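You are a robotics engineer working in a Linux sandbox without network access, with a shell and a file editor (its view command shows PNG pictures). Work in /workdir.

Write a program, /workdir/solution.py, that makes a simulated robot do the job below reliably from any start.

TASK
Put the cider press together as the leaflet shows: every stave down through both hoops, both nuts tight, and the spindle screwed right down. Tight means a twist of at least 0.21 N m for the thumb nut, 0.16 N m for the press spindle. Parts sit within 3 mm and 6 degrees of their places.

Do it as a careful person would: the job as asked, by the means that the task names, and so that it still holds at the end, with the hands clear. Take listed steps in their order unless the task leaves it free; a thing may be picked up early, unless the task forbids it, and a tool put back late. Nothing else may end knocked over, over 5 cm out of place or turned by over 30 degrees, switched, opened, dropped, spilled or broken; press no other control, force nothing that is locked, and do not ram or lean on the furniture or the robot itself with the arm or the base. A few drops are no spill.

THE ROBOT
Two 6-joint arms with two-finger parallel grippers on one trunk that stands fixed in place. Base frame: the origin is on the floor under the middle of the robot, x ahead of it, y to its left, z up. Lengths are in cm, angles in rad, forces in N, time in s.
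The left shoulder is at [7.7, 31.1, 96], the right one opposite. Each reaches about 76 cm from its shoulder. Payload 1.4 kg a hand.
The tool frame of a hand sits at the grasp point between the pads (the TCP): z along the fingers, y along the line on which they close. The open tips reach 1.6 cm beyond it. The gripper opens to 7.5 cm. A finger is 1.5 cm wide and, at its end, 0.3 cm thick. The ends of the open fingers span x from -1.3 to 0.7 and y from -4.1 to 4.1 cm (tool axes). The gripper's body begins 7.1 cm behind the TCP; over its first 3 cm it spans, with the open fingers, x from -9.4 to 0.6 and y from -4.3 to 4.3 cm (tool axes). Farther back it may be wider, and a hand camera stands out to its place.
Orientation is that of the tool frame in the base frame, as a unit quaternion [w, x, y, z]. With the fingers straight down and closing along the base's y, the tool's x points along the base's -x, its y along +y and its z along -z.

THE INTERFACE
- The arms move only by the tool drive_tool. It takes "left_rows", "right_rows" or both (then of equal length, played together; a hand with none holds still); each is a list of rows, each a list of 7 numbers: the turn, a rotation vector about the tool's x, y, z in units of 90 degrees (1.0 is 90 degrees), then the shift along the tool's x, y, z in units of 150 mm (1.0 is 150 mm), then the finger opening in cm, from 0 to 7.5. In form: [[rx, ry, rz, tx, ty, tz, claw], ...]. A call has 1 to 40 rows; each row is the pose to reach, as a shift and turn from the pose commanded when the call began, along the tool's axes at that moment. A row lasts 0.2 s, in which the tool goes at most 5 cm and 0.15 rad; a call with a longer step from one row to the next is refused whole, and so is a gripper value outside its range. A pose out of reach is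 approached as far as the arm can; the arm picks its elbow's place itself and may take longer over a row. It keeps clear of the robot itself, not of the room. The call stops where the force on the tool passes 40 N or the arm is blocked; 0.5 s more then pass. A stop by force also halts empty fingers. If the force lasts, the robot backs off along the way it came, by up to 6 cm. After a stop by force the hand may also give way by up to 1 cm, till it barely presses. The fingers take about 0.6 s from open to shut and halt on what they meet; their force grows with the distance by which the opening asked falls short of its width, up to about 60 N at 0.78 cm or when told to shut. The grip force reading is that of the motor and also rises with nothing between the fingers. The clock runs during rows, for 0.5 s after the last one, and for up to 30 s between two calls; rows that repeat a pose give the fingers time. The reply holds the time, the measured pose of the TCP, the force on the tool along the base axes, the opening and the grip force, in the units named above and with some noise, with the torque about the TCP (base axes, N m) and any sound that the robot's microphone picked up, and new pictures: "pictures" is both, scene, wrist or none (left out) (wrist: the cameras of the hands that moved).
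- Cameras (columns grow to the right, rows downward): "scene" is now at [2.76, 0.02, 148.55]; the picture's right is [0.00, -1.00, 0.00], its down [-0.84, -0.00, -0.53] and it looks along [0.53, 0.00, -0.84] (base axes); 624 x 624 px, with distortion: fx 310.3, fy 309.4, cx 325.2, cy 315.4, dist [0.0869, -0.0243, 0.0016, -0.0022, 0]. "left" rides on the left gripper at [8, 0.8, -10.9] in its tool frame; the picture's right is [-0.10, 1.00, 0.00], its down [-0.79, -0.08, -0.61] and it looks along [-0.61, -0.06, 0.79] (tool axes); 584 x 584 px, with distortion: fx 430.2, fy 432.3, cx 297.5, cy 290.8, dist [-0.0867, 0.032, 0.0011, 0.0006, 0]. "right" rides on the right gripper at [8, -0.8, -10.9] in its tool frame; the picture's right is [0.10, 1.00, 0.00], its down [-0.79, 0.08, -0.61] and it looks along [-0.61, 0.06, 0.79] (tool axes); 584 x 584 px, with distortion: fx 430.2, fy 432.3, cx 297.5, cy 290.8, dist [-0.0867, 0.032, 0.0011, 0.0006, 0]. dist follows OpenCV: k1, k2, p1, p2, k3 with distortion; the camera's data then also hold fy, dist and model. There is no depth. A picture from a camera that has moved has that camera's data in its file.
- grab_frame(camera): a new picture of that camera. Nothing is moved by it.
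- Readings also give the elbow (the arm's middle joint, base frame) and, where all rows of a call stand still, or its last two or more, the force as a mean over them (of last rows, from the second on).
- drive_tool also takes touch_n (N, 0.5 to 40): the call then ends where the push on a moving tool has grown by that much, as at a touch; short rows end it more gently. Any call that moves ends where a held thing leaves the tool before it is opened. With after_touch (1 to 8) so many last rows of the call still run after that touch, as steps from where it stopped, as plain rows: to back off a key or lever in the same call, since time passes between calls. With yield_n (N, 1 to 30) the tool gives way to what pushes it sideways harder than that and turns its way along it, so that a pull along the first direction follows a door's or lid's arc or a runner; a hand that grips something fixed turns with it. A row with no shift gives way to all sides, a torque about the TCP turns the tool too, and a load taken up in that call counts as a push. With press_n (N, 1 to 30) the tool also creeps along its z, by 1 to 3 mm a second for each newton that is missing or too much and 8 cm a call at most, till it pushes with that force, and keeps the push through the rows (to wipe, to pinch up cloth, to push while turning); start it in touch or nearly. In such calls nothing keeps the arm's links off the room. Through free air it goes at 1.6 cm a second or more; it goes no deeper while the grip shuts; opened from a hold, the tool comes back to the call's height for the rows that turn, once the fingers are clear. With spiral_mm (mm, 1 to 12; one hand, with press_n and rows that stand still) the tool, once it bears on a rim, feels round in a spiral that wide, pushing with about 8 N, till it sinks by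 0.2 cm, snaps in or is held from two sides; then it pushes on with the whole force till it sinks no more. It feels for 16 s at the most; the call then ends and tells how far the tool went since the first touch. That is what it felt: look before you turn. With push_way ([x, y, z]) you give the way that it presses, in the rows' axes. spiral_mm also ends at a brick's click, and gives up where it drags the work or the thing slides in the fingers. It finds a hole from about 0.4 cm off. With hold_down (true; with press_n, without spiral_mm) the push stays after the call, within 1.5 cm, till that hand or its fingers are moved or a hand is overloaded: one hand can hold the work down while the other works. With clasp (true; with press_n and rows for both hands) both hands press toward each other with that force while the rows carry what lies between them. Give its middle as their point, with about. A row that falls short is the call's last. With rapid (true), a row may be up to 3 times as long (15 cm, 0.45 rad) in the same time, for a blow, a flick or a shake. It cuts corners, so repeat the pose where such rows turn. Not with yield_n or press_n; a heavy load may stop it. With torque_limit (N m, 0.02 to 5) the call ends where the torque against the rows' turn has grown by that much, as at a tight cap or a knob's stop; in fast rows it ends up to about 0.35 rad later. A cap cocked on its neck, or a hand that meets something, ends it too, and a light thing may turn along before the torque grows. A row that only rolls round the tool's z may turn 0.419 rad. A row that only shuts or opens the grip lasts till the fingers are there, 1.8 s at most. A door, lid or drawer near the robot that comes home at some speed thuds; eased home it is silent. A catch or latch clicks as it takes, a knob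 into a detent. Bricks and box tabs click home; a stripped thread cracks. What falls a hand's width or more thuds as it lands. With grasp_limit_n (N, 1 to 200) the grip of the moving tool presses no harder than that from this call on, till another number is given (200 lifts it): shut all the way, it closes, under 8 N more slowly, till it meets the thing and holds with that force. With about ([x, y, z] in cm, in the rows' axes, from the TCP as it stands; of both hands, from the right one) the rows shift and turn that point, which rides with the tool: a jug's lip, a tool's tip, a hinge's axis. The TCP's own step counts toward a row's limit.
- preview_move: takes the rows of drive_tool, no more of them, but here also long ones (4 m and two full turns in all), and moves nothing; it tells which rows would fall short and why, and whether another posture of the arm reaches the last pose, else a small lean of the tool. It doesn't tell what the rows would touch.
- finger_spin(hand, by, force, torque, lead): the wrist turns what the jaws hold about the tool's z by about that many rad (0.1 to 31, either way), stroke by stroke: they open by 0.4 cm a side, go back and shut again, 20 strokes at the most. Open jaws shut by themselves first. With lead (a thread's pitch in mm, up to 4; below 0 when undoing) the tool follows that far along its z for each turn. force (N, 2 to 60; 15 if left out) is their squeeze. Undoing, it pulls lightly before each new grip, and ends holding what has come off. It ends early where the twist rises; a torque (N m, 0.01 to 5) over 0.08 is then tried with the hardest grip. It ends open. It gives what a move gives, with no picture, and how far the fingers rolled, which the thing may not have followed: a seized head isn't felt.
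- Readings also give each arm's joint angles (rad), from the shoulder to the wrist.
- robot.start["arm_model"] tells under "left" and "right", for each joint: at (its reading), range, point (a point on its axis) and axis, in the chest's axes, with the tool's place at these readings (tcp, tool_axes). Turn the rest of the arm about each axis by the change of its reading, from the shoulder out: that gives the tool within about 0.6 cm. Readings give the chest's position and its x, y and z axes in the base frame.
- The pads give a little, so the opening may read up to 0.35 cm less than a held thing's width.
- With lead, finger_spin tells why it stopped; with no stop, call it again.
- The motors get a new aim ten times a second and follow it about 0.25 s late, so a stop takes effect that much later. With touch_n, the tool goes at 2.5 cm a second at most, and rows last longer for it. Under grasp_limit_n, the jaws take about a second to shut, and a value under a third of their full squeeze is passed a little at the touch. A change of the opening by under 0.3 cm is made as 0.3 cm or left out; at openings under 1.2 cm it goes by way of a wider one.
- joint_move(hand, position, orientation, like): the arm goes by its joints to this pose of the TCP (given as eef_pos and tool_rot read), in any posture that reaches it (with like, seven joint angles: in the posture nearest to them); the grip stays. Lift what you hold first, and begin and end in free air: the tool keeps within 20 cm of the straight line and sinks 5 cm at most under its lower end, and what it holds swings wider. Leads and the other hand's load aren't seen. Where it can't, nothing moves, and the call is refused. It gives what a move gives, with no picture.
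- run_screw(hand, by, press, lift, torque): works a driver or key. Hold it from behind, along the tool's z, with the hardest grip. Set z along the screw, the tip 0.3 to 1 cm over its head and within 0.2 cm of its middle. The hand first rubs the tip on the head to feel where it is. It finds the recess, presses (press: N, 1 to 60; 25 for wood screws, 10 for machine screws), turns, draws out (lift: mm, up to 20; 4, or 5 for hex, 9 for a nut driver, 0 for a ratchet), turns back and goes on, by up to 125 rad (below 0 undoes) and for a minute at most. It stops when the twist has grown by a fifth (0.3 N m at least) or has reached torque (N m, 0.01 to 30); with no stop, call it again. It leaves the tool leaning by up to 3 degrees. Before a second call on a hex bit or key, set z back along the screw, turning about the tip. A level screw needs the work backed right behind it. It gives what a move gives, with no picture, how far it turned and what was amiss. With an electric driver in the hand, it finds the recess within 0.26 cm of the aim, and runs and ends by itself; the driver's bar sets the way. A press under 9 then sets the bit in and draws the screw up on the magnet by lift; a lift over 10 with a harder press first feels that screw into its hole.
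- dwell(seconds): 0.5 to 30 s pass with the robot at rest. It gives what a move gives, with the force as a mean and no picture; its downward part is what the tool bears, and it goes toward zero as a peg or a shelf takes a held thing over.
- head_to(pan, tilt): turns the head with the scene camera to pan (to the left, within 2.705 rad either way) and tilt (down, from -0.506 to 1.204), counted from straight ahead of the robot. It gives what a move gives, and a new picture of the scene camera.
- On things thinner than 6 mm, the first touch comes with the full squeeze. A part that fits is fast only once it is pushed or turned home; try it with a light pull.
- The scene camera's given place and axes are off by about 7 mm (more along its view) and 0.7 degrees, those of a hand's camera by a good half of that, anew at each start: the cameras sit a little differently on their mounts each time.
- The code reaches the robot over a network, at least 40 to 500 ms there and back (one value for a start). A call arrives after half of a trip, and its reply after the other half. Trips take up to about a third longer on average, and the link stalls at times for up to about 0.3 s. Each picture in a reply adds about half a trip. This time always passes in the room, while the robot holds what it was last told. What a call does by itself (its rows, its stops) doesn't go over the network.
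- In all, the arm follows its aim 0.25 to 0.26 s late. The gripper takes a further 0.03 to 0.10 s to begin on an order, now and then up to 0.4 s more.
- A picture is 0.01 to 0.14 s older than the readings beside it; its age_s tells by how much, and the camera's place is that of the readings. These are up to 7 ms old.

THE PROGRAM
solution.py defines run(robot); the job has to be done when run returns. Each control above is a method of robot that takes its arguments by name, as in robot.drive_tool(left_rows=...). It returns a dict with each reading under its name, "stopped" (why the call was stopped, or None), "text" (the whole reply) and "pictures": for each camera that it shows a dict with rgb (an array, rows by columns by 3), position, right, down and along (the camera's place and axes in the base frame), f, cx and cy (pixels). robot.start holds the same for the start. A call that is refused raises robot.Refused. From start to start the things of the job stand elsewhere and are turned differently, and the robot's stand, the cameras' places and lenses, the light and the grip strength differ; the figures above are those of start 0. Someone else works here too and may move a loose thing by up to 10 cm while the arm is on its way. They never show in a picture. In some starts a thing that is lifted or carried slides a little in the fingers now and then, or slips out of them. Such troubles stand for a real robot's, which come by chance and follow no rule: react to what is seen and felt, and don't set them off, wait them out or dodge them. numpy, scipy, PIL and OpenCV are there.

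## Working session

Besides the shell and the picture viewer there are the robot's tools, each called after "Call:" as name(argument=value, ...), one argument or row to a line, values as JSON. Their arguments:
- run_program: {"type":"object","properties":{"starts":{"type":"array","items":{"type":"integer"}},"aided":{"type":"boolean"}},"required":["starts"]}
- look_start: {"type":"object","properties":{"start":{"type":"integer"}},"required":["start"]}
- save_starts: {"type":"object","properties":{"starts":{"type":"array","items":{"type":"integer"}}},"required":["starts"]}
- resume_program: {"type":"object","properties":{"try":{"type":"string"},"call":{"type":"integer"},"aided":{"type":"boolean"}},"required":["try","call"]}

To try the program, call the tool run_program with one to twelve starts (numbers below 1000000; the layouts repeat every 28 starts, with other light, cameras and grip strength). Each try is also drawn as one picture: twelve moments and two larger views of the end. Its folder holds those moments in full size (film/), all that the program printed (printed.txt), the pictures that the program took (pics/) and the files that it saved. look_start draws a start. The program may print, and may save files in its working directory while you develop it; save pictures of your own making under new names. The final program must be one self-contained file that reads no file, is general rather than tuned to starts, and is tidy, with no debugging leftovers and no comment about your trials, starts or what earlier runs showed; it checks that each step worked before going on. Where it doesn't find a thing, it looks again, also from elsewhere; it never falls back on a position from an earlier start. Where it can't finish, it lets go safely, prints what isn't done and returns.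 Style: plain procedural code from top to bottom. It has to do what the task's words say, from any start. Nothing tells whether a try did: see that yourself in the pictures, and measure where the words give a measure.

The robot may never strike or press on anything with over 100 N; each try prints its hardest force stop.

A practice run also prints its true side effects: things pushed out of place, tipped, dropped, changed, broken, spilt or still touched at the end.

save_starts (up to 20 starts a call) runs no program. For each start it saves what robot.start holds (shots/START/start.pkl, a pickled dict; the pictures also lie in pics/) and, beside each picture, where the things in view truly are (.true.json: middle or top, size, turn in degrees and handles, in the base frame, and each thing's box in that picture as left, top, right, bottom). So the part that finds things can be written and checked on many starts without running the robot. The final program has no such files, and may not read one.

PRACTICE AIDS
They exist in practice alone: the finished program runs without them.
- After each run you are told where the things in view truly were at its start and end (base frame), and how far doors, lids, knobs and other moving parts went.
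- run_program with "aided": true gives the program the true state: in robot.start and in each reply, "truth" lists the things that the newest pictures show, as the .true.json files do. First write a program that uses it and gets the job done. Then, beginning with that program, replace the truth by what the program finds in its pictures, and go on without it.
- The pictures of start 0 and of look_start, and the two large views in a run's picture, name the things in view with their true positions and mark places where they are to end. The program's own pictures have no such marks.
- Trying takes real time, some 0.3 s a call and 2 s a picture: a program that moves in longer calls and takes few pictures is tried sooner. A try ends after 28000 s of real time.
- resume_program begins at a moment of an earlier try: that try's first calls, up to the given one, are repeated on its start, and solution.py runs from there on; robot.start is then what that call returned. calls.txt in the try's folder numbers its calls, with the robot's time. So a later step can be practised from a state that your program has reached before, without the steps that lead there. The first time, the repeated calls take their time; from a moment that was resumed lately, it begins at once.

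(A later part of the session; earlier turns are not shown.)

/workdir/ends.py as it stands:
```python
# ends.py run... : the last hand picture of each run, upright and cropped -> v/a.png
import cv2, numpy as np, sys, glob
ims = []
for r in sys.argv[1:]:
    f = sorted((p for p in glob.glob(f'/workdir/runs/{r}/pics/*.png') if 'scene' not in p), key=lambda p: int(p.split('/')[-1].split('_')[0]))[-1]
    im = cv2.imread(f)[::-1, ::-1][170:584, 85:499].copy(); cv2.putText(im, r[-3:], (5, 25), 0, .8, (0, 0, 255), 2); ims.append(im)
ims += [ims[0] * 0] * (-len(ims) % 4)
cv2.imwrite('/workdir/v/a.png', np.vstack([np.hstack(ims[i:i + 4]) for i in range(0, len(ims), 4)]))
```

View /workdir/v/a.png

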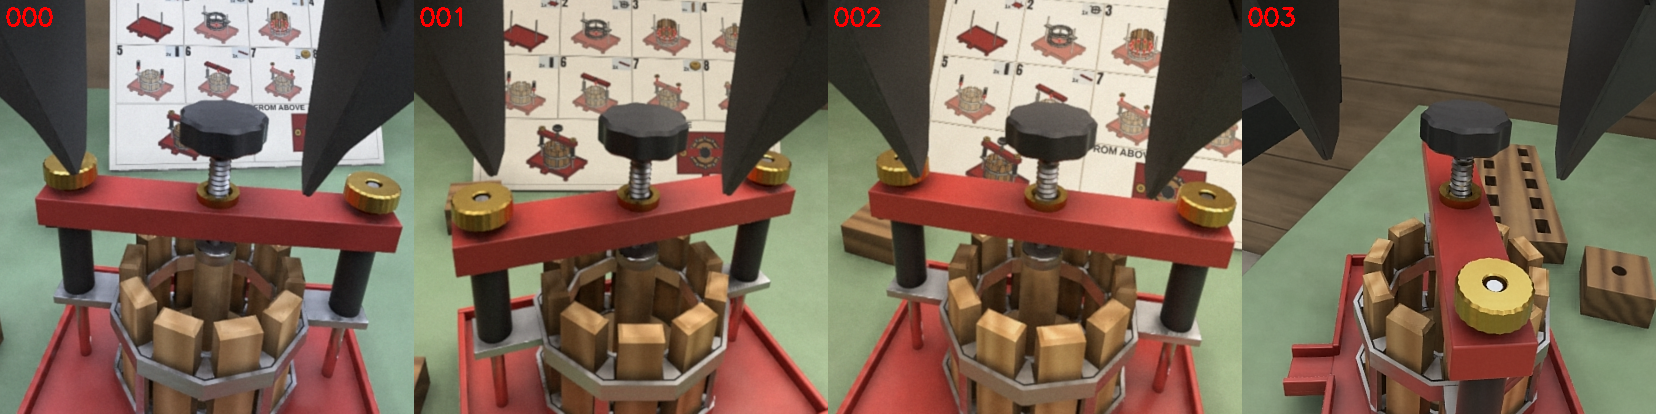

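Call:
run_program(
  starts=[1004,1005,1006,1007,1008,1009,1010,1011,1012,1013,1014,1015],
  aided=false,
)

```text
start 1004: the program ran to its end; ended at 1853 s after 883 calls; force stops 0; side effects: none; picture: runs/041_start1004/film.png
truly, at the start (base frame, cm): press pan middle [61.8, -6.9, 83.0], turned 73.0 degrees; hoop frame middle [64.5, -32.8, 77.1], turned -101.0 degrees; stave middle [38.8, 29.5, 79.1], turned -64.0 degrees; stave middle [40.8, 25.4, 79.1], turned -64.0 degrees; stave middle [42.8, 21.2, 79.1], turned -64.0 degrees; stave middle [44.9, 17.1, 79.1], turned -64.0 degrees; stave middle [46.9, 13.0, 79.1], turned -64.0 degrees; stave middle [43.4, 31.8, 79.1], turned -64.0 degrees; stave middle [45.5, 27.7, 79.1], turned -64.0 degrees; stave middle [47.5, 23.5, 79.1], turned -64.0 degrees; stave middle [49.5, 19.4, 79.1], turned -64.0 degrees; stave middle [51.6, 15.3, 79.1], turned -64.0 degrees; wooden plunger middle [41.4, -28.4, 79.2], turned -2.0 degrees; crossbeam middle [59.5, 26.7, 75.1], turned -86.0 degrees; spacer sleeve middle [57.0, -49.9, 76.8], turned 100.0 degrees; spacer sleeve middle [46.1, -4.3, 76.8], turned -84.0 degrees
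truly, at the end (base frame, cm): press pan middle [50.0, -3.3, 83.0], turned 90.0 degrees; hoop frame middle [48.6, -3.4, 80.1], turned -91.0 degrees; stave middle [48.6, 1.6, 81.5], turned 0.0 degrees; stave middle [48.6, -8.4, 81.5], turned 0.0 degrees; stave middle [51.5, -7.4, 81.5], turned -144.0 degrees; stave middle [45.7, 0.7, 81.5], turned -144.0 degrees; stave middle [51.6, 0.7, 81.5], turned -36.0 degrees; stave middle [53.4, -1.9, 81.5], turned -71.0 degrees; stave middle [53.4, -4.9, 81.5], turned -108.0 degrees; stave middle [43.9, -1.8, 81.5], turned -108.0 degrees; stave middle [45.7, -7.4, 81.5], turned -36.0 degrees; stave middle [43.9, -4.9, 81.5], turned -72.0 degrees; wooden plunger middle [48.6, -3.3, 82.2], turned 28.0 degrees; crossbeam middle [48.5, -3.3, 89.9], turned -90.0 degrees; spacer sleeve middle [48.7, 5.2, 86.0], turned 145.0 degrees; spacer sleeve middle [48.5, -11.8, 86.0], turned 7.0 degrees
The press is put together.
The spindle was tightened to a reading of 0.46 N m.
The nut was tightened to a reading of 0.73 N m.
The nut was tightened to a reading of 0.41 N m.

start 1005: the program ran to its end; ended at 1674 s after 820 calls; force stops 0; side effects: none; picture: runs/041_start1005/film.png
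truly, at the start (base frame, cm): press pan middle [60.4, 8.7, 83.0], turned -28.0 degrees; hoop frame middle [72.0, -18.3, 77.1], turned -88.0 degrees; stave middle [44.3, 47.7, 79.1], turned -93.0 degrees; stave middle [44.1, 43.1, 79.1], turned -93.0 degrees; stave middle [43.8, 38.5, 79.1], turned -93.0 degrees; stave middle [43.6, 33.9, 79.1], turned -93.0 degrees; stave middle [43.4, 29.3, 79.1], turned -93.0 degrees; stave middle [49.5, 47.4, 79.1], turned -93.0 degrees; stave middle [49.2, 42.8, 79.1], turned -93.0 degrees; stave middle [49.0, 38.2, 79.1], turned -93.0 degrees; stave middle [48.8, 33.6, 79.1], turned -93.0 degrees; stave middle [48.6, 29.0, 79.1], turned -93.0 degrees; wooden plunger middle [56.0, -25.0, 79.2], turned 65.0 degrees; crossbeam middle [71.1, 45.7, 75.1], turned -95.0 degrees; spacer sleeve middle [49.9, -7.6, 76.8], turned 164.0 degrees; spacer sleeve middle [53.7, -15.6, 76.8], turned -140.0 degrees
truly, at the end (base frame, cm): press pan middle [49.2, 9.8, 83.0], turned -84.0 degrees; hoop frame middle [50.6, 9.9, 80.1], turned 96.0 degrees; stave middle [51.2, 4.9, 81.5], turned -173.0 degrees; stave middle [45.8, 10.9, 81.5], turned -102.0 degrees; stave middle [55.2, 12.0, 81.5], turned 114.0 degrees; stave middle [55.6, 8.9, 81.5], turned -102.0 degrees; stave middle [54.0, 6.2, 81.5], turned -138.0 degrees; stave middle [48.2, 5.6, 81.5], turned 150.0 degrees; stave middle [47.3, 13.6, 81.5], turned -138.0 degrees; stave middle [50.1, 14.9, 81.5], turned -174.0 degrees; stave middle [53.1, 14.3, 81.5], turned 150.0 degrees; stave middle [46.1, 7.8, 81.5], turned 114.0 degrees; wooden plunger middle [50.6, 9.9, 82.2], turned 130.0 degrees; crossbeam middle [50.6, 9.9, 89.9], turned 96.0 degrees; spacer sleeve middle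 [49.7, 18.4, 86.0], turned -174.0 degrees; spacer sleeve middle [51.5, 1.5, 86.0], turned 152.0 degrees
The press is put together.
The spindle was tightened to a reading of 0.58 N m.
The nut was tightened to a reading of 0.75 N m.
The nut was tightened to a reading of 0.55 N m.

start 1006: the program ran to its end; ended at 1682 s after 758 calls; force stops 0; side effects: none; picture: runs/041_start1006/film.png
truly, at the start (base frame, cm): press pan middle [59.7, 29.0, 83.0], turned -26.0 degrees; hoop frame middle [64.9, 2.6, 77.1], turned -77.0 degrees; stave middle [39.0, 68.1, 79.1], turned -80.0 degrees; stave middle [39.9, 63.5, 79.1], turned -80.0 degrees; stave middle [40.7, 59.0, 79.1], turned -80.0 degrees; stave middle [41.5, 54.5, 79.1], turned -80.0 degrees; stave middle [42.3, 50.0, 79.1], turned -80.0 degrees; stave middle [44.2, 69.0, 79.1], turned -80.0 degrees; stave middle [45.0, 64.5, 79.1], turned -80.0 degrees; stave middle [45.8, 59.9, 79.1], turned -80.0 degrees; stave middle [46.6, 55.4, 79.1], turned -80.0 degrees; stave middle [47.4, 50.9, 79.1], turned -80.0 degrees; wooden plunger middle [48.9, 8.3, 79.2], turned -4.0 degrees; crossbeam middle [67.3, 68.7, 75.1], turned 90.0 degrees; spacer sleeve middle [37.9, 22.1, 76.8], turned -75.0 degrees; spacer sleeve middle [42.3, 35.3, 76.8], turned 74.0 degrees
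truly, at the end (base frame, cm): press pan middle [49.6, 30.2, 83.0], turned -34.0 degrees; hoop frame middle [50.4, 31.4, 80.1], turned -34.0 degrees; stave middle [51.8, 36.2, 81.5], turned 164.0 degrees; stave middle [54.4, 34.5, 81.5], turned 128.0 degrees; stave middle [55.4, 31.6, 81.5], turned -88.0 degrees; stave middle [45.4, 31.2, 81.5], turned 92.0 degrees; stave middle [46.5, 28.3, 81.5], turned 128.0 degrees; stave middle [49.1, 26.6, 81.5], turned 164.0 degrees; stave middle [48.7, 36.1, 81.5], turned -160.0 degrees; stave middle [52.1, 26.7, 81.5], turned -160.0 degrees; stave middle [46.2, 34.2, 81.5], turned -124.0 degrees; stave middle [54.6, 28.6, 81.5], turned -124.0 degrees; wooden plunger middle [50.3, 31.3, 82.2], turned 98.0 degrees; crossbeam middle [50.3, 31.3, 89.9], turned -34.0 degrees; spacer sleeve middle [57.4, 26.7, 86.0], turned -109.0 degrees; spacer sleeve middle [43.3, 36.2, 86.0], turned -49.0 degrees
The press is put together.
The spindle was tightened to a reading of 0.55 N m.
The nut was tightened to a reading of 0.41 N m.
The nut was tightened to a reading of 0.48 N m.

start 1007: the program ran to its end; ended at 1782 s after 753 calls; force stops 0; side effects: none; picture: runs/041_start1007/film.png
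truly, at the start (base frame, cm): press pan middle [52.3, 8.3, 83.0], turned 74.0 degrees; hoop frame middle [63.6, -16.8, 77.1], turned 178.0 degrees; stave middle [44.7, 46.9, 79.1], turned -80.0 degrees; stave middle [45.5, 42.4, 79.1], turned -80.0 degrees; stave middle [46.4, 37.8, 79.1], turned -80.0 degrees; stave middle [47.2, 33.3, 79.1], turned -80.0 degrees; stave middle [48.0, 28.8, 79.1], turned -80.0 degrees; stave middle [49.8, 47.8, 79.1], turned -80.0 degrees; stave middle [50.7, 43.3, 79.1], turned -80.0 degrees; stave middle [51.5, 38.8, 79.1], turned -80.0 degrees; stave middle [52.3, 34.2, 79.1], turned -80.0 degrees; stave middle [53.1, 29.7, 79.1], turned -80.0 degrees; wooden plunger middle [46.3, -15.9, 79.2], turned 64.0 degrees; crossbeam middle [71.3, 45.1, 75.1], turned 19.0 degrees; spacer sleeve middle [42.3, -32.8, 76.8], turned -44.0 degrees; spacer sleeve middle [63.8, -34.6, 76.8], turned 79.0 degrees
truly, at the end (base frame, cm): press pan middle [48.1, 7.8, 83.0], turned 93.0 degrees; hoop frame middle [46.7, 7.7, 80.1], turned -87.0 degrees; stave middle [51.6, 6.5, 81.5], turned -105.0 degrees; stave middle [44.0, 3.5, 81.5], turned 147.0 degrees; stave middle [49.9, 3.9, 81.5], turned -140.0 degrees; stave middle [51.4, 9.5, 81.5], turned -68.0 degrees; stave middle [47.0, 2.7, 81.5], turned 3.0 degrees; stave middle [49.4, 11.9, 81.5], turned 147.0 degrees; stave middle [42.0, 5.9, 81.5], turned 111.0 degrees; stave middle [46.4, 12.7, 81.5], turned -177.0 degrees; stave middle [41.9, 9.0, 81.5], turned -104.0 degrees; stave middle [43.5, 11.6, 81.5], turned 39.0 degrees; wooden plunger middle [46.6, 7.8, 82.2], turned 143.0 degrees; crossbeam middle [46.6, 7.7, 89.9], turned -87.0 degrees; spacer sleeve middle [47.2, -0.8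, 86.0], turned -33.0 degrees; spacer sleeve middle [46.1, 16.2, 86.0], turned -170.0 degrees
The press is put together.
The spindle was tightened to a reading of 0.47 N m.
The nut was tightened to a reading of 0.54 N m.
The nut was tightened to a reading of 0.70 N m.

start 1008: the program ran to its end; ended at 2010 s after 884 calls; force stops 0; side effects: none; picture: runs/041_start1008/film.png
truly, at the start (base frame, cm): press pan middle [66.3, -6.1, 83.0], turned -86.0 degrees; hoop frame middle [70.4, -37.1, 77.1], turned 87.0 degrees; stave middle [47.2, 31.9, 79.1], turned -83.0 degrees; stave middle [47.7, 27.3, 79.1], turned -83.0 degrees; stave middle [48.3, 22.7, 79.1], turned -83.0 degrees; stave middle [48.8, 18.2, 79.1], turned -83.0 degrees; stave middle [49.3, 13.6, 79.1], turned -83.0 degrees; stave middle [52.3, 32.5, 79.1], turned -83.0 degrees; stave middle [52.9, 27.9, 79.1], turned -83.0 degrees; stave middle [53.4, 23.4, 79.1], turned -83.0 degrees; stave middle [54.0, 18.8, 79.1], turned -83.0 degrees; stave middle [54.5, 14.2, 79.1], turned -83.0 degrees; wooden plunger middle [44.4, -12.8, 79.2], turned -105.0 degrees; crossbeam middle [72.3, 31.3, 75.1], turned -80.0 degrees; spacer sleeve middle [62.3, -24.0, 76.8], turned -54.0 degrees; spacer sleeve middle [49.2, -51.3, 76.8], turned 119.0 degrees
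truly, at the end (base frame, cm): press pan middle [52.0, -4.6, 83.0], turned -74.0 degrees; hoop frame middle [53.3, -4.2, 80.1], turned 106.0 degrees; stave middle [49.2, -7.0, 81.5], turned -56.0 degrees; stave middle [57.5, -1.4, 81.5], turned -56.0 degrees; stave middle [54.7, -9.0, 81.5], turned 15.0 degrees; stave middle [55.1, 0.5, 81.5], turned -20.0 degrees; stave middle [49.4, -1.1, 81.5], turned -128.0 degrees; stave middle [57.3, -7.3, 81.5], turned -128.0 degrees; stave middle [51.6, -8.9, 81.5], turned -21.0 degrees; stave middle [48.4, -4.0, 81.5], turned -92.0 degrees; stave middle [52.0, 0.6, 81.5], turned 16.0 degrees; wooden plunger middle [53.2, -4.2, 82.2], turned -150.0 degrees; crossbeam middle [53.3, -4.2, 89.9], turned 106.0 degrees; spacer sleeve middle [55.6, -12.4, 86.0], turned -9.0 degrees; spacer sleeve middle [51.1, 3.9, 86.0], turned 178.0 degrees; thumb nut middle [55.6, -12.4, 91.4], turned 130.0 degrees
The press is put together.
The spindle was tightened to a reading of 0.37 N m.
The nut was tightened to a reading of 0.80 N m.
The nut was tightened to a reading of 0.57 N m.

start 1009: the program ran to its end; ended at 1738 s after 885 calls; force stops 0; side effects: none; picture: runs/041_start1009/film.png
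truly, at the start (base frame, cm): press pan middle [54.4, 4.3, 83.0], turned 176.0 degrees; hoop frame middle [69.4, -21.5, 77.1], turned -83.0 degrees; stave middle [49.2, 44.0, 79.1], turned -92.0 degrees; stave middle [49.0, 39.4, 79.1], turned -92.0 degrees; stave middle [48.9, 34.8, 79.1], turned -92.0 degrees; stave middle [48.8, 30.2, 79.1], turned -92.0 degrees; stave middle [48.6, 25.6, 79.1], turned -92.0 degrees; stave middle [54.4, 43.9, 79.1], turned -92.0 degrees; stave middle [54.2, 39.3, 79.1], turned -92.0 degrees; stave middle [54.1, 34.7, 79.1], turned -92.0 degrees; stave middle [54.0, 30.1, 79.1], turned -92.0 degrees; stave middle [53.8, 25.5, 79.1], turned -92.0 degrees; wooden plunger middle [44.9, -36.3, 79.2], turned 137.0 degrees; crossbeam middle [72.2, 43.3, 75.1], turned 80.0 degrees; spacer sleeve middle [72.1, -1.1, 76.8], turned 12.0 degrees; spacer sleeve middle [58.4, -15.6, 76.8], turned 165.0 degrees
truly, at the end (base frame, cm): press pan middle [54.4, 4.2, 83.0], turned 176.0 degrees; hoop frame middle [54.3, 2.9, 80.1], turned -4.0 degrees; stave middle [55.6, -2.0, 81.5], turned -166.0 degrees; stave middle [58.6, 5.5, 81.5], turned 122.0 degrees; stave middle [50.1, 0.2, 81.5], turned 121.0 degrees; stave middle [49.4, 3.2, 81.5], turned -94.0 degrees; stave middle [56.2, 7.5, 81.5], turned -22.0 degrees; stave middle [52.5, -1.8, 81.5], turned 158.0 degrees; stave middle [53.1, 7.7, 81.5], turned -166.0 degrees; stave middle [50.5, 6.1, 81.5], turned -130.0 degrees; stave middle [58.2, -0.4, 81.5], turned -130.0 degrees; stave middle [59.3, 2.5, 81.5], turned -94.0 degrees; wooden plunger middle [54.2, 2.7, 82.2], turned -122.0 degrees; crossbeam middle [54.2, 2.9, 89.9], turned -4.0 degrees; spacer sleeve middle [62.7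, 2.2, 86.0], turned 8.0 degrees; spacer sleeve middle [45.9, 3.6, 86.0], turned -109.0 degrees
The press is put together.
The spindle was tightened to a reading of 0.59 N m.
The nut was tightened to a reading of 0.53 N m.
The nut was tightened to a reading of 0.44 N m.

start 1010: the program ran to its end; ended at 1752 s after 818 calls; force stops 0; side effects: none; picture: runs/041_start1010/film.png
truly, at the start (base frame, cm): press pan middle [63.2, -1.1, 83.0], turned -100.0 degrees; hoop frame middle [70.1, -30.7, 77.1], turned 134.0 degrees; stave middle [43.4, 39.4, 79.1], turned -89.0 degrees; stave middle [43.5, 34.8, 79.1], turned -89.0 degrees; stave middle [43.6, 30.2, 79.1], turned -89.0 degrees; stave middle [43.7, 25.6, 79.1], turned -89.0 degrees; stave middle [43.9, 21.0, 79.1], turned -89.0 degrees; stave middle [48.6, 39.6, 79.1], turned -89.0 degrees; stave middle [48.7, 35.0, 79.1], turned -89.0 degrees; stave middle [48.8, 30.4, 79.1], turned -89.0 degrees; stave middle [48.9, 25.8, 79.1], turned -89.0 degrees; stave middle [49.0, 21.2, 79.1], turned -89.0 degrees; wooden plunger middle [44.6, -44.7, 79.2], turned 18.0 degrees; crossbeam middle [62.6, 26.2, 75.1], turned -78.0 degrees; spacer sleeve middle [54.6, -17.6, 76.8], turned -55.0 degrees; spacer sleeve middle [49.2, -13.7, 76.8], turned -81.0 degrees
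truly, at the end (base frame, cm): press pan middle [49.1, 3.5, 83.0], turned -91.0 degrees; hoop frame middle [50.5, 3.4, 80.1], turned 89.0 degrees; stave middle [50.4, -1.6, 81.5], turned 179.0 degrees; stave middle [53.3, -0.7, 81.5], turned -145.0 degrees; stave middle [47.6, 7.5, 81.5], turned 36.0 degrees; stave middle [55.3, 4.9, 81.5], turned -73.0 degrees; stave middle [55.2, 1.8, 81.5], turned -109.0 degrees; stave middle [47.5, -0.6, 81.5], turned 143.0 degrees; stave middle [45.7, 5.0, 81.5], turned -109.0 degrees; stave middle [45.8, 1.9, 81.5], turned -73.0 degrees; stave middle [53.5, 7.4, 81.5], turned -37.0 degrees; stave middle [50.6, 8.4, 81.5], turned -1.0 degrees; wooden plunger middle [50.4, 3.3, 82.2], turned 153.0 degrees; crossbeam middle [50.5, 3.5, 89.9], turned -91.0 degrees; spacer sleeve middle [50.4, -5.0, 86.0], turned 34.0 degrees; spacer sleeve middle [50.8, 11.9, 86.0], turned -111.0 degrees
The press is put together.
The spindle was tightened to a reading of 0.43 N m.
The nut was tightened to a reading of 0.41 N m.
The nut was tightened to a reading of 0.82 N m.

start 1011: the program ran to its end; ended at 1797 s after 800 calls; force stops 0; side effects: none; picture: runs/041_start1011/film.png
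truly, at the start (base frame, cm): press pan middle [55.1, 0.4, 83.0], turned -173.0 degrees; hoop frame middle [63.2, -27.6, 77.1], turned 93.0 degrees; stave middle [39.7, 44.1, 79.1], turned -95.0 degrees; stave middle [39.3, 39.5, 79.1], turned -95.0 degrees; stave middle [38.9, 34.9, 79.1], turned -95.0 degrees; stave middle [38.5, 30.4, 79.1], turned -95.0 degrees; stave middle [38.0, 25.8, 79.1], turned -95.0 degrees; stave middle [44.9, 43.6, 79.1], turned -95.0 degrees; stave middle [44.5, 39.0, 79.1], turned -95.0 degrees; stave middle [44.1, 34.5, 79.1], turned -95.0 degrees; stave middle [43.6, 29.9, 79.1], turned -95.0 degrees; stave middle [43.2, 25.3, 79.1], turned -95.0 degrees; wooden plunger middle [41.0, -32.1, 79.2], turned 77.0 degrees; crossbeam middle [53.0, 23.1, 75.1], turned -79.0 degrees; spacer sleeve middle [53.2, -33.4, 76.8], turned -95.0 degrees; spacer sleeve middle [33.6, -22.9, 76.8], turned 154.0 degrees
truly, at the end (base frame, cm): press pan middle [44.0, 3.3, 83.0], turned 179.0 degrees; hoop frame middle [44.1, 2.0, 80.1], turned 179.0 degrees; stave middle [45.5, -2.8, 81.5], turned -163.0 degrees; stave middle [40.0, 5.0, 81.5], turned -127.0 degrees; stave middle [42.6, 6.8, 81.5], turned -163.0 degrees; stave middle [49.1, 1.9, 81.5], turned -91.0 degrees; stave middle [48.1, 4.8, 81.5], turned 125.0 degrees; stave middle [42.5, -2.7, 81.5], turned 161.0 degrees; stave middle [48.1, -1.0, 81.5], turned -127.0 degrees; stave middle [40.0, -0.9, 81.5], turned 125.0 degrees; stave middle [45.7, 6.7, 81.5], turned 161.0 degrees; wooden plunger middle [44.1, 1.8, 82.2], turned 122.0 degrees; crossbeam middle [44.0, 2.0, 89.9], turned -1.0 degrees; spacer sleeve middle [35.5, 2.1, 86.0], turned -176.0 degrees; thumb nut middle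 [35.5, 2.0, 91.4], turned 11.0 degrees; thumb nut middle [52.5, 1.8, 91.4], turned 141.0 degrees
The press is put together.
The spindle was tightened to a reading of 0.52 N m.
The nut was tightened to a reading of 0.50 N m.
The nut was tightened to a reading of 0.64 N m.

start 1012: the program ran to its end; ended at 1981 s after 925 calls; force stops 0; side effects: none; picture: runs/041_start1012/film.png
truly, at the start (base frame, cm): press pan middle [64.9, -1.3, 83.0], turned -88.0 degrees; hoop frame middle [65.2, -25.3, 77.1], turned -102.0 degrees; stave middle [46.5, 34.9, 79.1], turned -87.0 degrees; stave middle [46.7, 30.3, 79.1], turned -87.0 degrees; stave middle [47.0, 25.7, 79.1], turned -87.0 degrees; stave middle [47.2, 21.1, 79.1], turned -87.0 degrees; stave middle [47.5, 16.5, 79.1], turned -87.0 degrees; stave middle [51.7, 35.2, 79.1], turned -87.0 degrees; stave middle [51.9, 30.6, 79.1], turned -87.0 degrees; stave middle [52.2, 26.0, 79.1], turned -87.0 degrees; stave middle [52.4, 21.4, 79.1], turned -87.0 degrees; stave middle [52.7, 16.8, 79.1], turned -87.0 degrees; wooden plunger middle [44.9, -11.3, 79.2], turned -39.0 degrees; crossbeam middle [72.4, 40.6, 75.1], turned -70.0 degrees; spacer sleeve middle [79.6, -13.2, 76.8], turned -77.0 degrees; spacer sleeve middle [42.3, -26.8, 76.8], turned 47.0 degrees
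truly, at the end (base frame, cm): press pan middle [51.2, -2.3, 83.0], turned -100.0 degrees; hoop frame middle [52.7, -2.6, 80.1], turned -100.0 degrees; stave middle [47.7, -3.4, 81.5], turned -82.0 degrees; stave middle [57.6, -1.9, 81.5], turned -82.0 degrees; stave middle [54.9, -7.1, 81.5], turned -154.0 degrees; stave middle [51.8, -7.5, 81.5], turned -10.0 degrees; stave middle [56.2, 0.9, 81.5], turned -46.0 degrees; stave middle [49.1, -6.1, 81.5], turned -46.0 degrees; stave middle [48.2, -0.3, 81.5], turned -118.0 degrees; stave middle [57.1, -5.0, 81.5], turned -118.0 degrees; stave middle [53.5, 2.3, 81.5], turned -10.0 degrees; stave middle [50.4, 1.9, 81.5], turned 26.0 degrees; wooden plunger middle [52.5, -2.5, 82.2], turned -18.0 degrees; crossbeam middle [52.6, -2.6, 89.9], turned -100.0 degrees; spacer sleeve middle [51.2, -10.9, 86.0], turned -13.0 degrees; spacer sleeve middle [54.1, 5.8, 86.0], turned 38.0 degrees
The press is put together.
The spindle was tightened to a reading of 0.66 N m.
The nut was tightened to a reading of 0.45 N m.
The nut was tightened to a reading of 0.68 N m.

start 1013: the program ran to its end; ended at 1661 s after 755 calls; force stops 0; side effects: none; picture: runs/041_start1013/film.png
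truly, at the start (base frame, cm): press pan middle [56.4, -4.0, 83.0], turned -94.0 degrees; hoop frame middle [58.0, -34.1, 77.1], turned -82.0 degrees; stave middle [46.5, 38.1, 79.1], turned -101.0 degrees; stave middle [45.7, 33.6, 79.1], turned -101.0 degrees; stave middle [44.8, 29.1, 79.1], turned -101.0 degrees; stave middle [44.0, 24.5, 79.1], turned -101.0 degrees; stave middle [43.1, 20.0, 79.1], turned -101.0 degrees; stave middle [51.6, 37.2, 79.1], turned -101.0 degrees; stave middle [50.8, 32.6, 79.1], turned -101.0 degrees; stave middle [49.9, 28.1, 79.1], turned -101.0 degrees; stave middle [49.1, 23.6, 79.1], turned -101.0 degrees; stave middle [48.2, 19.1, 79.1], turned -101.0 degrees; wooden plunger middle [37.8, -10.8, 79.2], turned -138.0 degrees; crossbeam middle [68.3, 30.0, 75.1], turned -44.0 degrees; spacer sleeve middle [40.3, -21.6, 76.8], turned 114.0 degrees; spacer sleeve middle [46.7, -26.3, 76.8], turned 145.0 degrees
truly, at the end (base frame, cm): press pan middle [42.3, 1.5, 83.0], turned -93.0 degrees; hoop frame middle [43.7, 1.4, 80.1], turned -92.0 degrees; stave middle [46.5, -2.7, 81.5], turned -146.0 degrees; stave middle [43.5, -3.5, 81.5], turned 178.0 degrees; stave middle [48.4, -0.3, 81.5], turned -110.0 degrees; stave middle [41.0, 5.6, 81.5], turned -146.0 degrees; stave middle [46.9, 5.4, 81.5], turned 141.0 degrees; stave middle [38.9, 0.1, 81.5], turned 106.0 degrees; stave middle [40.6, -2.5, 81.5], turned 141.0 degrees; stave middle [39.1, 3.2, 81.5], turned 69.0 degrees; stave middle [44.0, 6.4, 81.5], turned 177.0 degrees; stave middle [48.6, 2.8, 81.5], turned -75.0 degrees; wooden plunger middle [43.7, 1.5, 82.2], turned -110.0 degrees; crossbeam middle [43.6, 1.5, 89.9], turned -93.0 degrees; spacer sleeve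 middle [44.1, 10.0, 86.0], turned 98.0 degrees; spacer sleeve middle [43.4, -7.0, 86.0], turned -142.0 degrees
The press is put together.
The spindle was tightened to a reading of 0.53 N m.
The nut was tightened to a reading of 0.71 N m.
The nut was tightened to a reading of 0.63 N m.

start 1014: the program ran to its end; ended at 1838 s after 833 calls; force stops 0; side effects: none; picture: runs/041_start1014/film.png
truly, at the start (base frame, cm): press pan middle [64.1, -8.5, 83.0], turned -91.0 degrees; hoop frame middle [71.1, -36.7, 77.1], turned 94.0 degrees; stave middle [45.1, 33.7, 79.1], turned -87.0 degrees; stave middle [45.3, 29.1, 79.1], turned -87.0 degrees; stave middle [45.5, 24.5, 79.1], turned -87.0 degrees; stave middle [45.8, 19.9, 79.1], turned -87.0 degrees; stave middle [46.0, 15.3, 79.1], turned -87.0 degrees; stave middle [50.3, 33.9, 79.1], turned -87.0 degrees; stave middle [50.5, 29.3, 79.1], turned -87.0 degrees; stave middle [50.7, 24.7, 79.1], turned -87.0 degrees; stave middle [51.0, 20.1, 79.1], turned -87.0 degrees; stave middle [51.2, 15.5, 79.1], turned -87.0 degrees; wooden plunger middle [44.5, -14.7, 79.2], turned 79.0 degrees; crossbeam middle [71.1, 23.9, 75.1], turned 20.0 degrees; spacer sleeve middle [59.6, -42.0, 76.8], turned 83.0 degrees; thumb nut middle [53.6, -24.5, 74.8], turned 26.0 degrees
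truly, at the end (base frame, cm): press pan middle [51.0, -2.0, 83.0], turned -94.0 degrees; hoop frame middle [52.5, -2.1, 80.1], turned 86.0 degrees; stave middle [57.1, -4.0, 81.5], turned -112.0 degrees; stave middle [49.2, -5.9, 81.5], turned -40.0 degrees; stave middle [57.3, -0.9, 81.5], turned -76.0 degrees; stave middle [55.7, 1.7, 81.5], turned -40.0 degrees; stave middle [52.1, -7.1, 81.5], turned -4.0 degrees; stave middle [55.1, -6.3, 81.5], turned -148.0 degrees; stave middle [47.6, -3.4, 81.5], turned -76.0 degrees; stave middle [47.8, -0.3, 81.5], turned -112.0 degrees; stave middle [52.8, 2.9, 81.5], turned -4.0 degrees; stave middle [49.8, 2.1, 81.5], turned 32.0 degrees; wooden plunger middle [52.3, -2.1, 82.2], turned -164.0 degrees; crossbeam middle [52.5, -2.1, 89.9], turned -94.0 degrees; spacer sleeve middle [51.8, -10.6, 86.0], turned -53.0 degrees; spacer sleeve middle [53.1, 6.3, 86.0], turned 64.0 degrees
The press is put together.
The spindle was tightened to a reading of 0.50 N m.
The nut was tightened to a reading of 0.82 N m.
The nut was tightened to a reading of 0.55 N m.

start 1015: the program ran to its end; ended at 1780 s after 290 calls; force stops 0; side effects: none; picture: runs/041_start1015/film.png
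truly, at the start (base frame, cm): press pan middle [54.5, 2.9, 83.0], turned -25.0 degrees; hoop frame middle [67.9, -21.1, 77.1], turned 180.0 degrees; stave middle [48.1, 40.6, 79.1], turned -83.0 degrees; stave middle [48.6, 36.1, 79.1], turned -83.0 degrees; stave middle [49.2, 31.5, 79.1], turned -83.0 degrees; stave middle [49.7, 26.9, 79.1], turned -83.0 degrees; stave middle [50.2, 22.3, 79.1], turned -83.0 degrees; stave middle [53.2, 41.2, 79.1], turned -83.0 degrees; stave middle [53.8, 36.7, 79.1], turned -83.0 degrees; stave middle [54.3, 32.1, 79.1], turned -83.0 degrees; stave middle [54.9, 27.5, 79.1], turned -83.0 degrees; stave middle [55.4, 23.0, 79.1], turned -83.0 degrees; wooden plunger middle [48.6, -17.3, 79.2], turned -84.0 degrees; crossbeam middle [68.0, 39.3, 75.1], turned -44.0 degrees; spacer sleeve middle [45.7, -37.1, 76.8], turned 109.0 degrees; spacer sleeve middle [63.9, -35.7, 76.8], turned 26.0 degrees
truly, at the end (base frame, cm): press pan middle [53.7, 1.8, 83.0], turned -1.0 degrees; hoop frame middle [60.3, -16.4, 77.1], turned 145.0 degrees; stave middle [48.1, 40.6, 79.1], turned -83.0 degrees; stave middle [48.6, 36.1, 79.1], turned -83.0 degrees; stave middle [49.2, 31.5, 79.1], turned -83.0 degrees; stave middle [49.7, 26.9, 79.1], turned -83.0 degrees; stave middle [50.2, 22.3, 79.1], turned -83.0 degrees; stave middle [53.8, 36.7, 79.1], turned -83.0 degrees; stave middle [54.3, 32.1, 79.1], turned -83.0 degrees; stave middle [54.9, 27.5, 79.1], turned -83.0 degrees; stave middle [55.4, 23.0, 79.1], turned -83.0 degrees; wooden plunger middle [48.6, -17.3, 79.2], turned -84.0 degrees; crossbeam middle [68.0, 39.3, 75.1], turned -44.0 degrees; spacer sleeve middle [45.7, -37.1, 76.8], turned 109.0 degrees; spacer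 sleeve middle [63.9, -35.7, 76.8], turned 26.0 degrees; thumb nut middle [44.5, -25.2, 74.8], turned 70.0 degrees
Looking again: the hoop has slipped out
Trouble: I cannot reach to put in the hoop
Trouble: I cannot reach to put in the hoop
Trouble: I cannot reach to put in the hoop
Trouble: I cannot reach to put in the hoop
Trouble: I cannot reach to put in the hoop
Not done: stave not in place, stave not in place, stave not in place, stave not in place, stave not in place, stave not in place, stave not in place, stave not in place, stave not in place, stave not in place, hoop not in place, beam not in place, plunger not in place, spindle not in place, sleeve not in place, sleeve not in place, nut not in place, nut not in place, spindle not tight, nut not tight, nut not tight
```

```bash
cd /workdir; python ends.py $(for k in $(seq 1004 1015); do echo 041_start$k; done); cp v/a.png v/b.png
```

```text
(no output)
```

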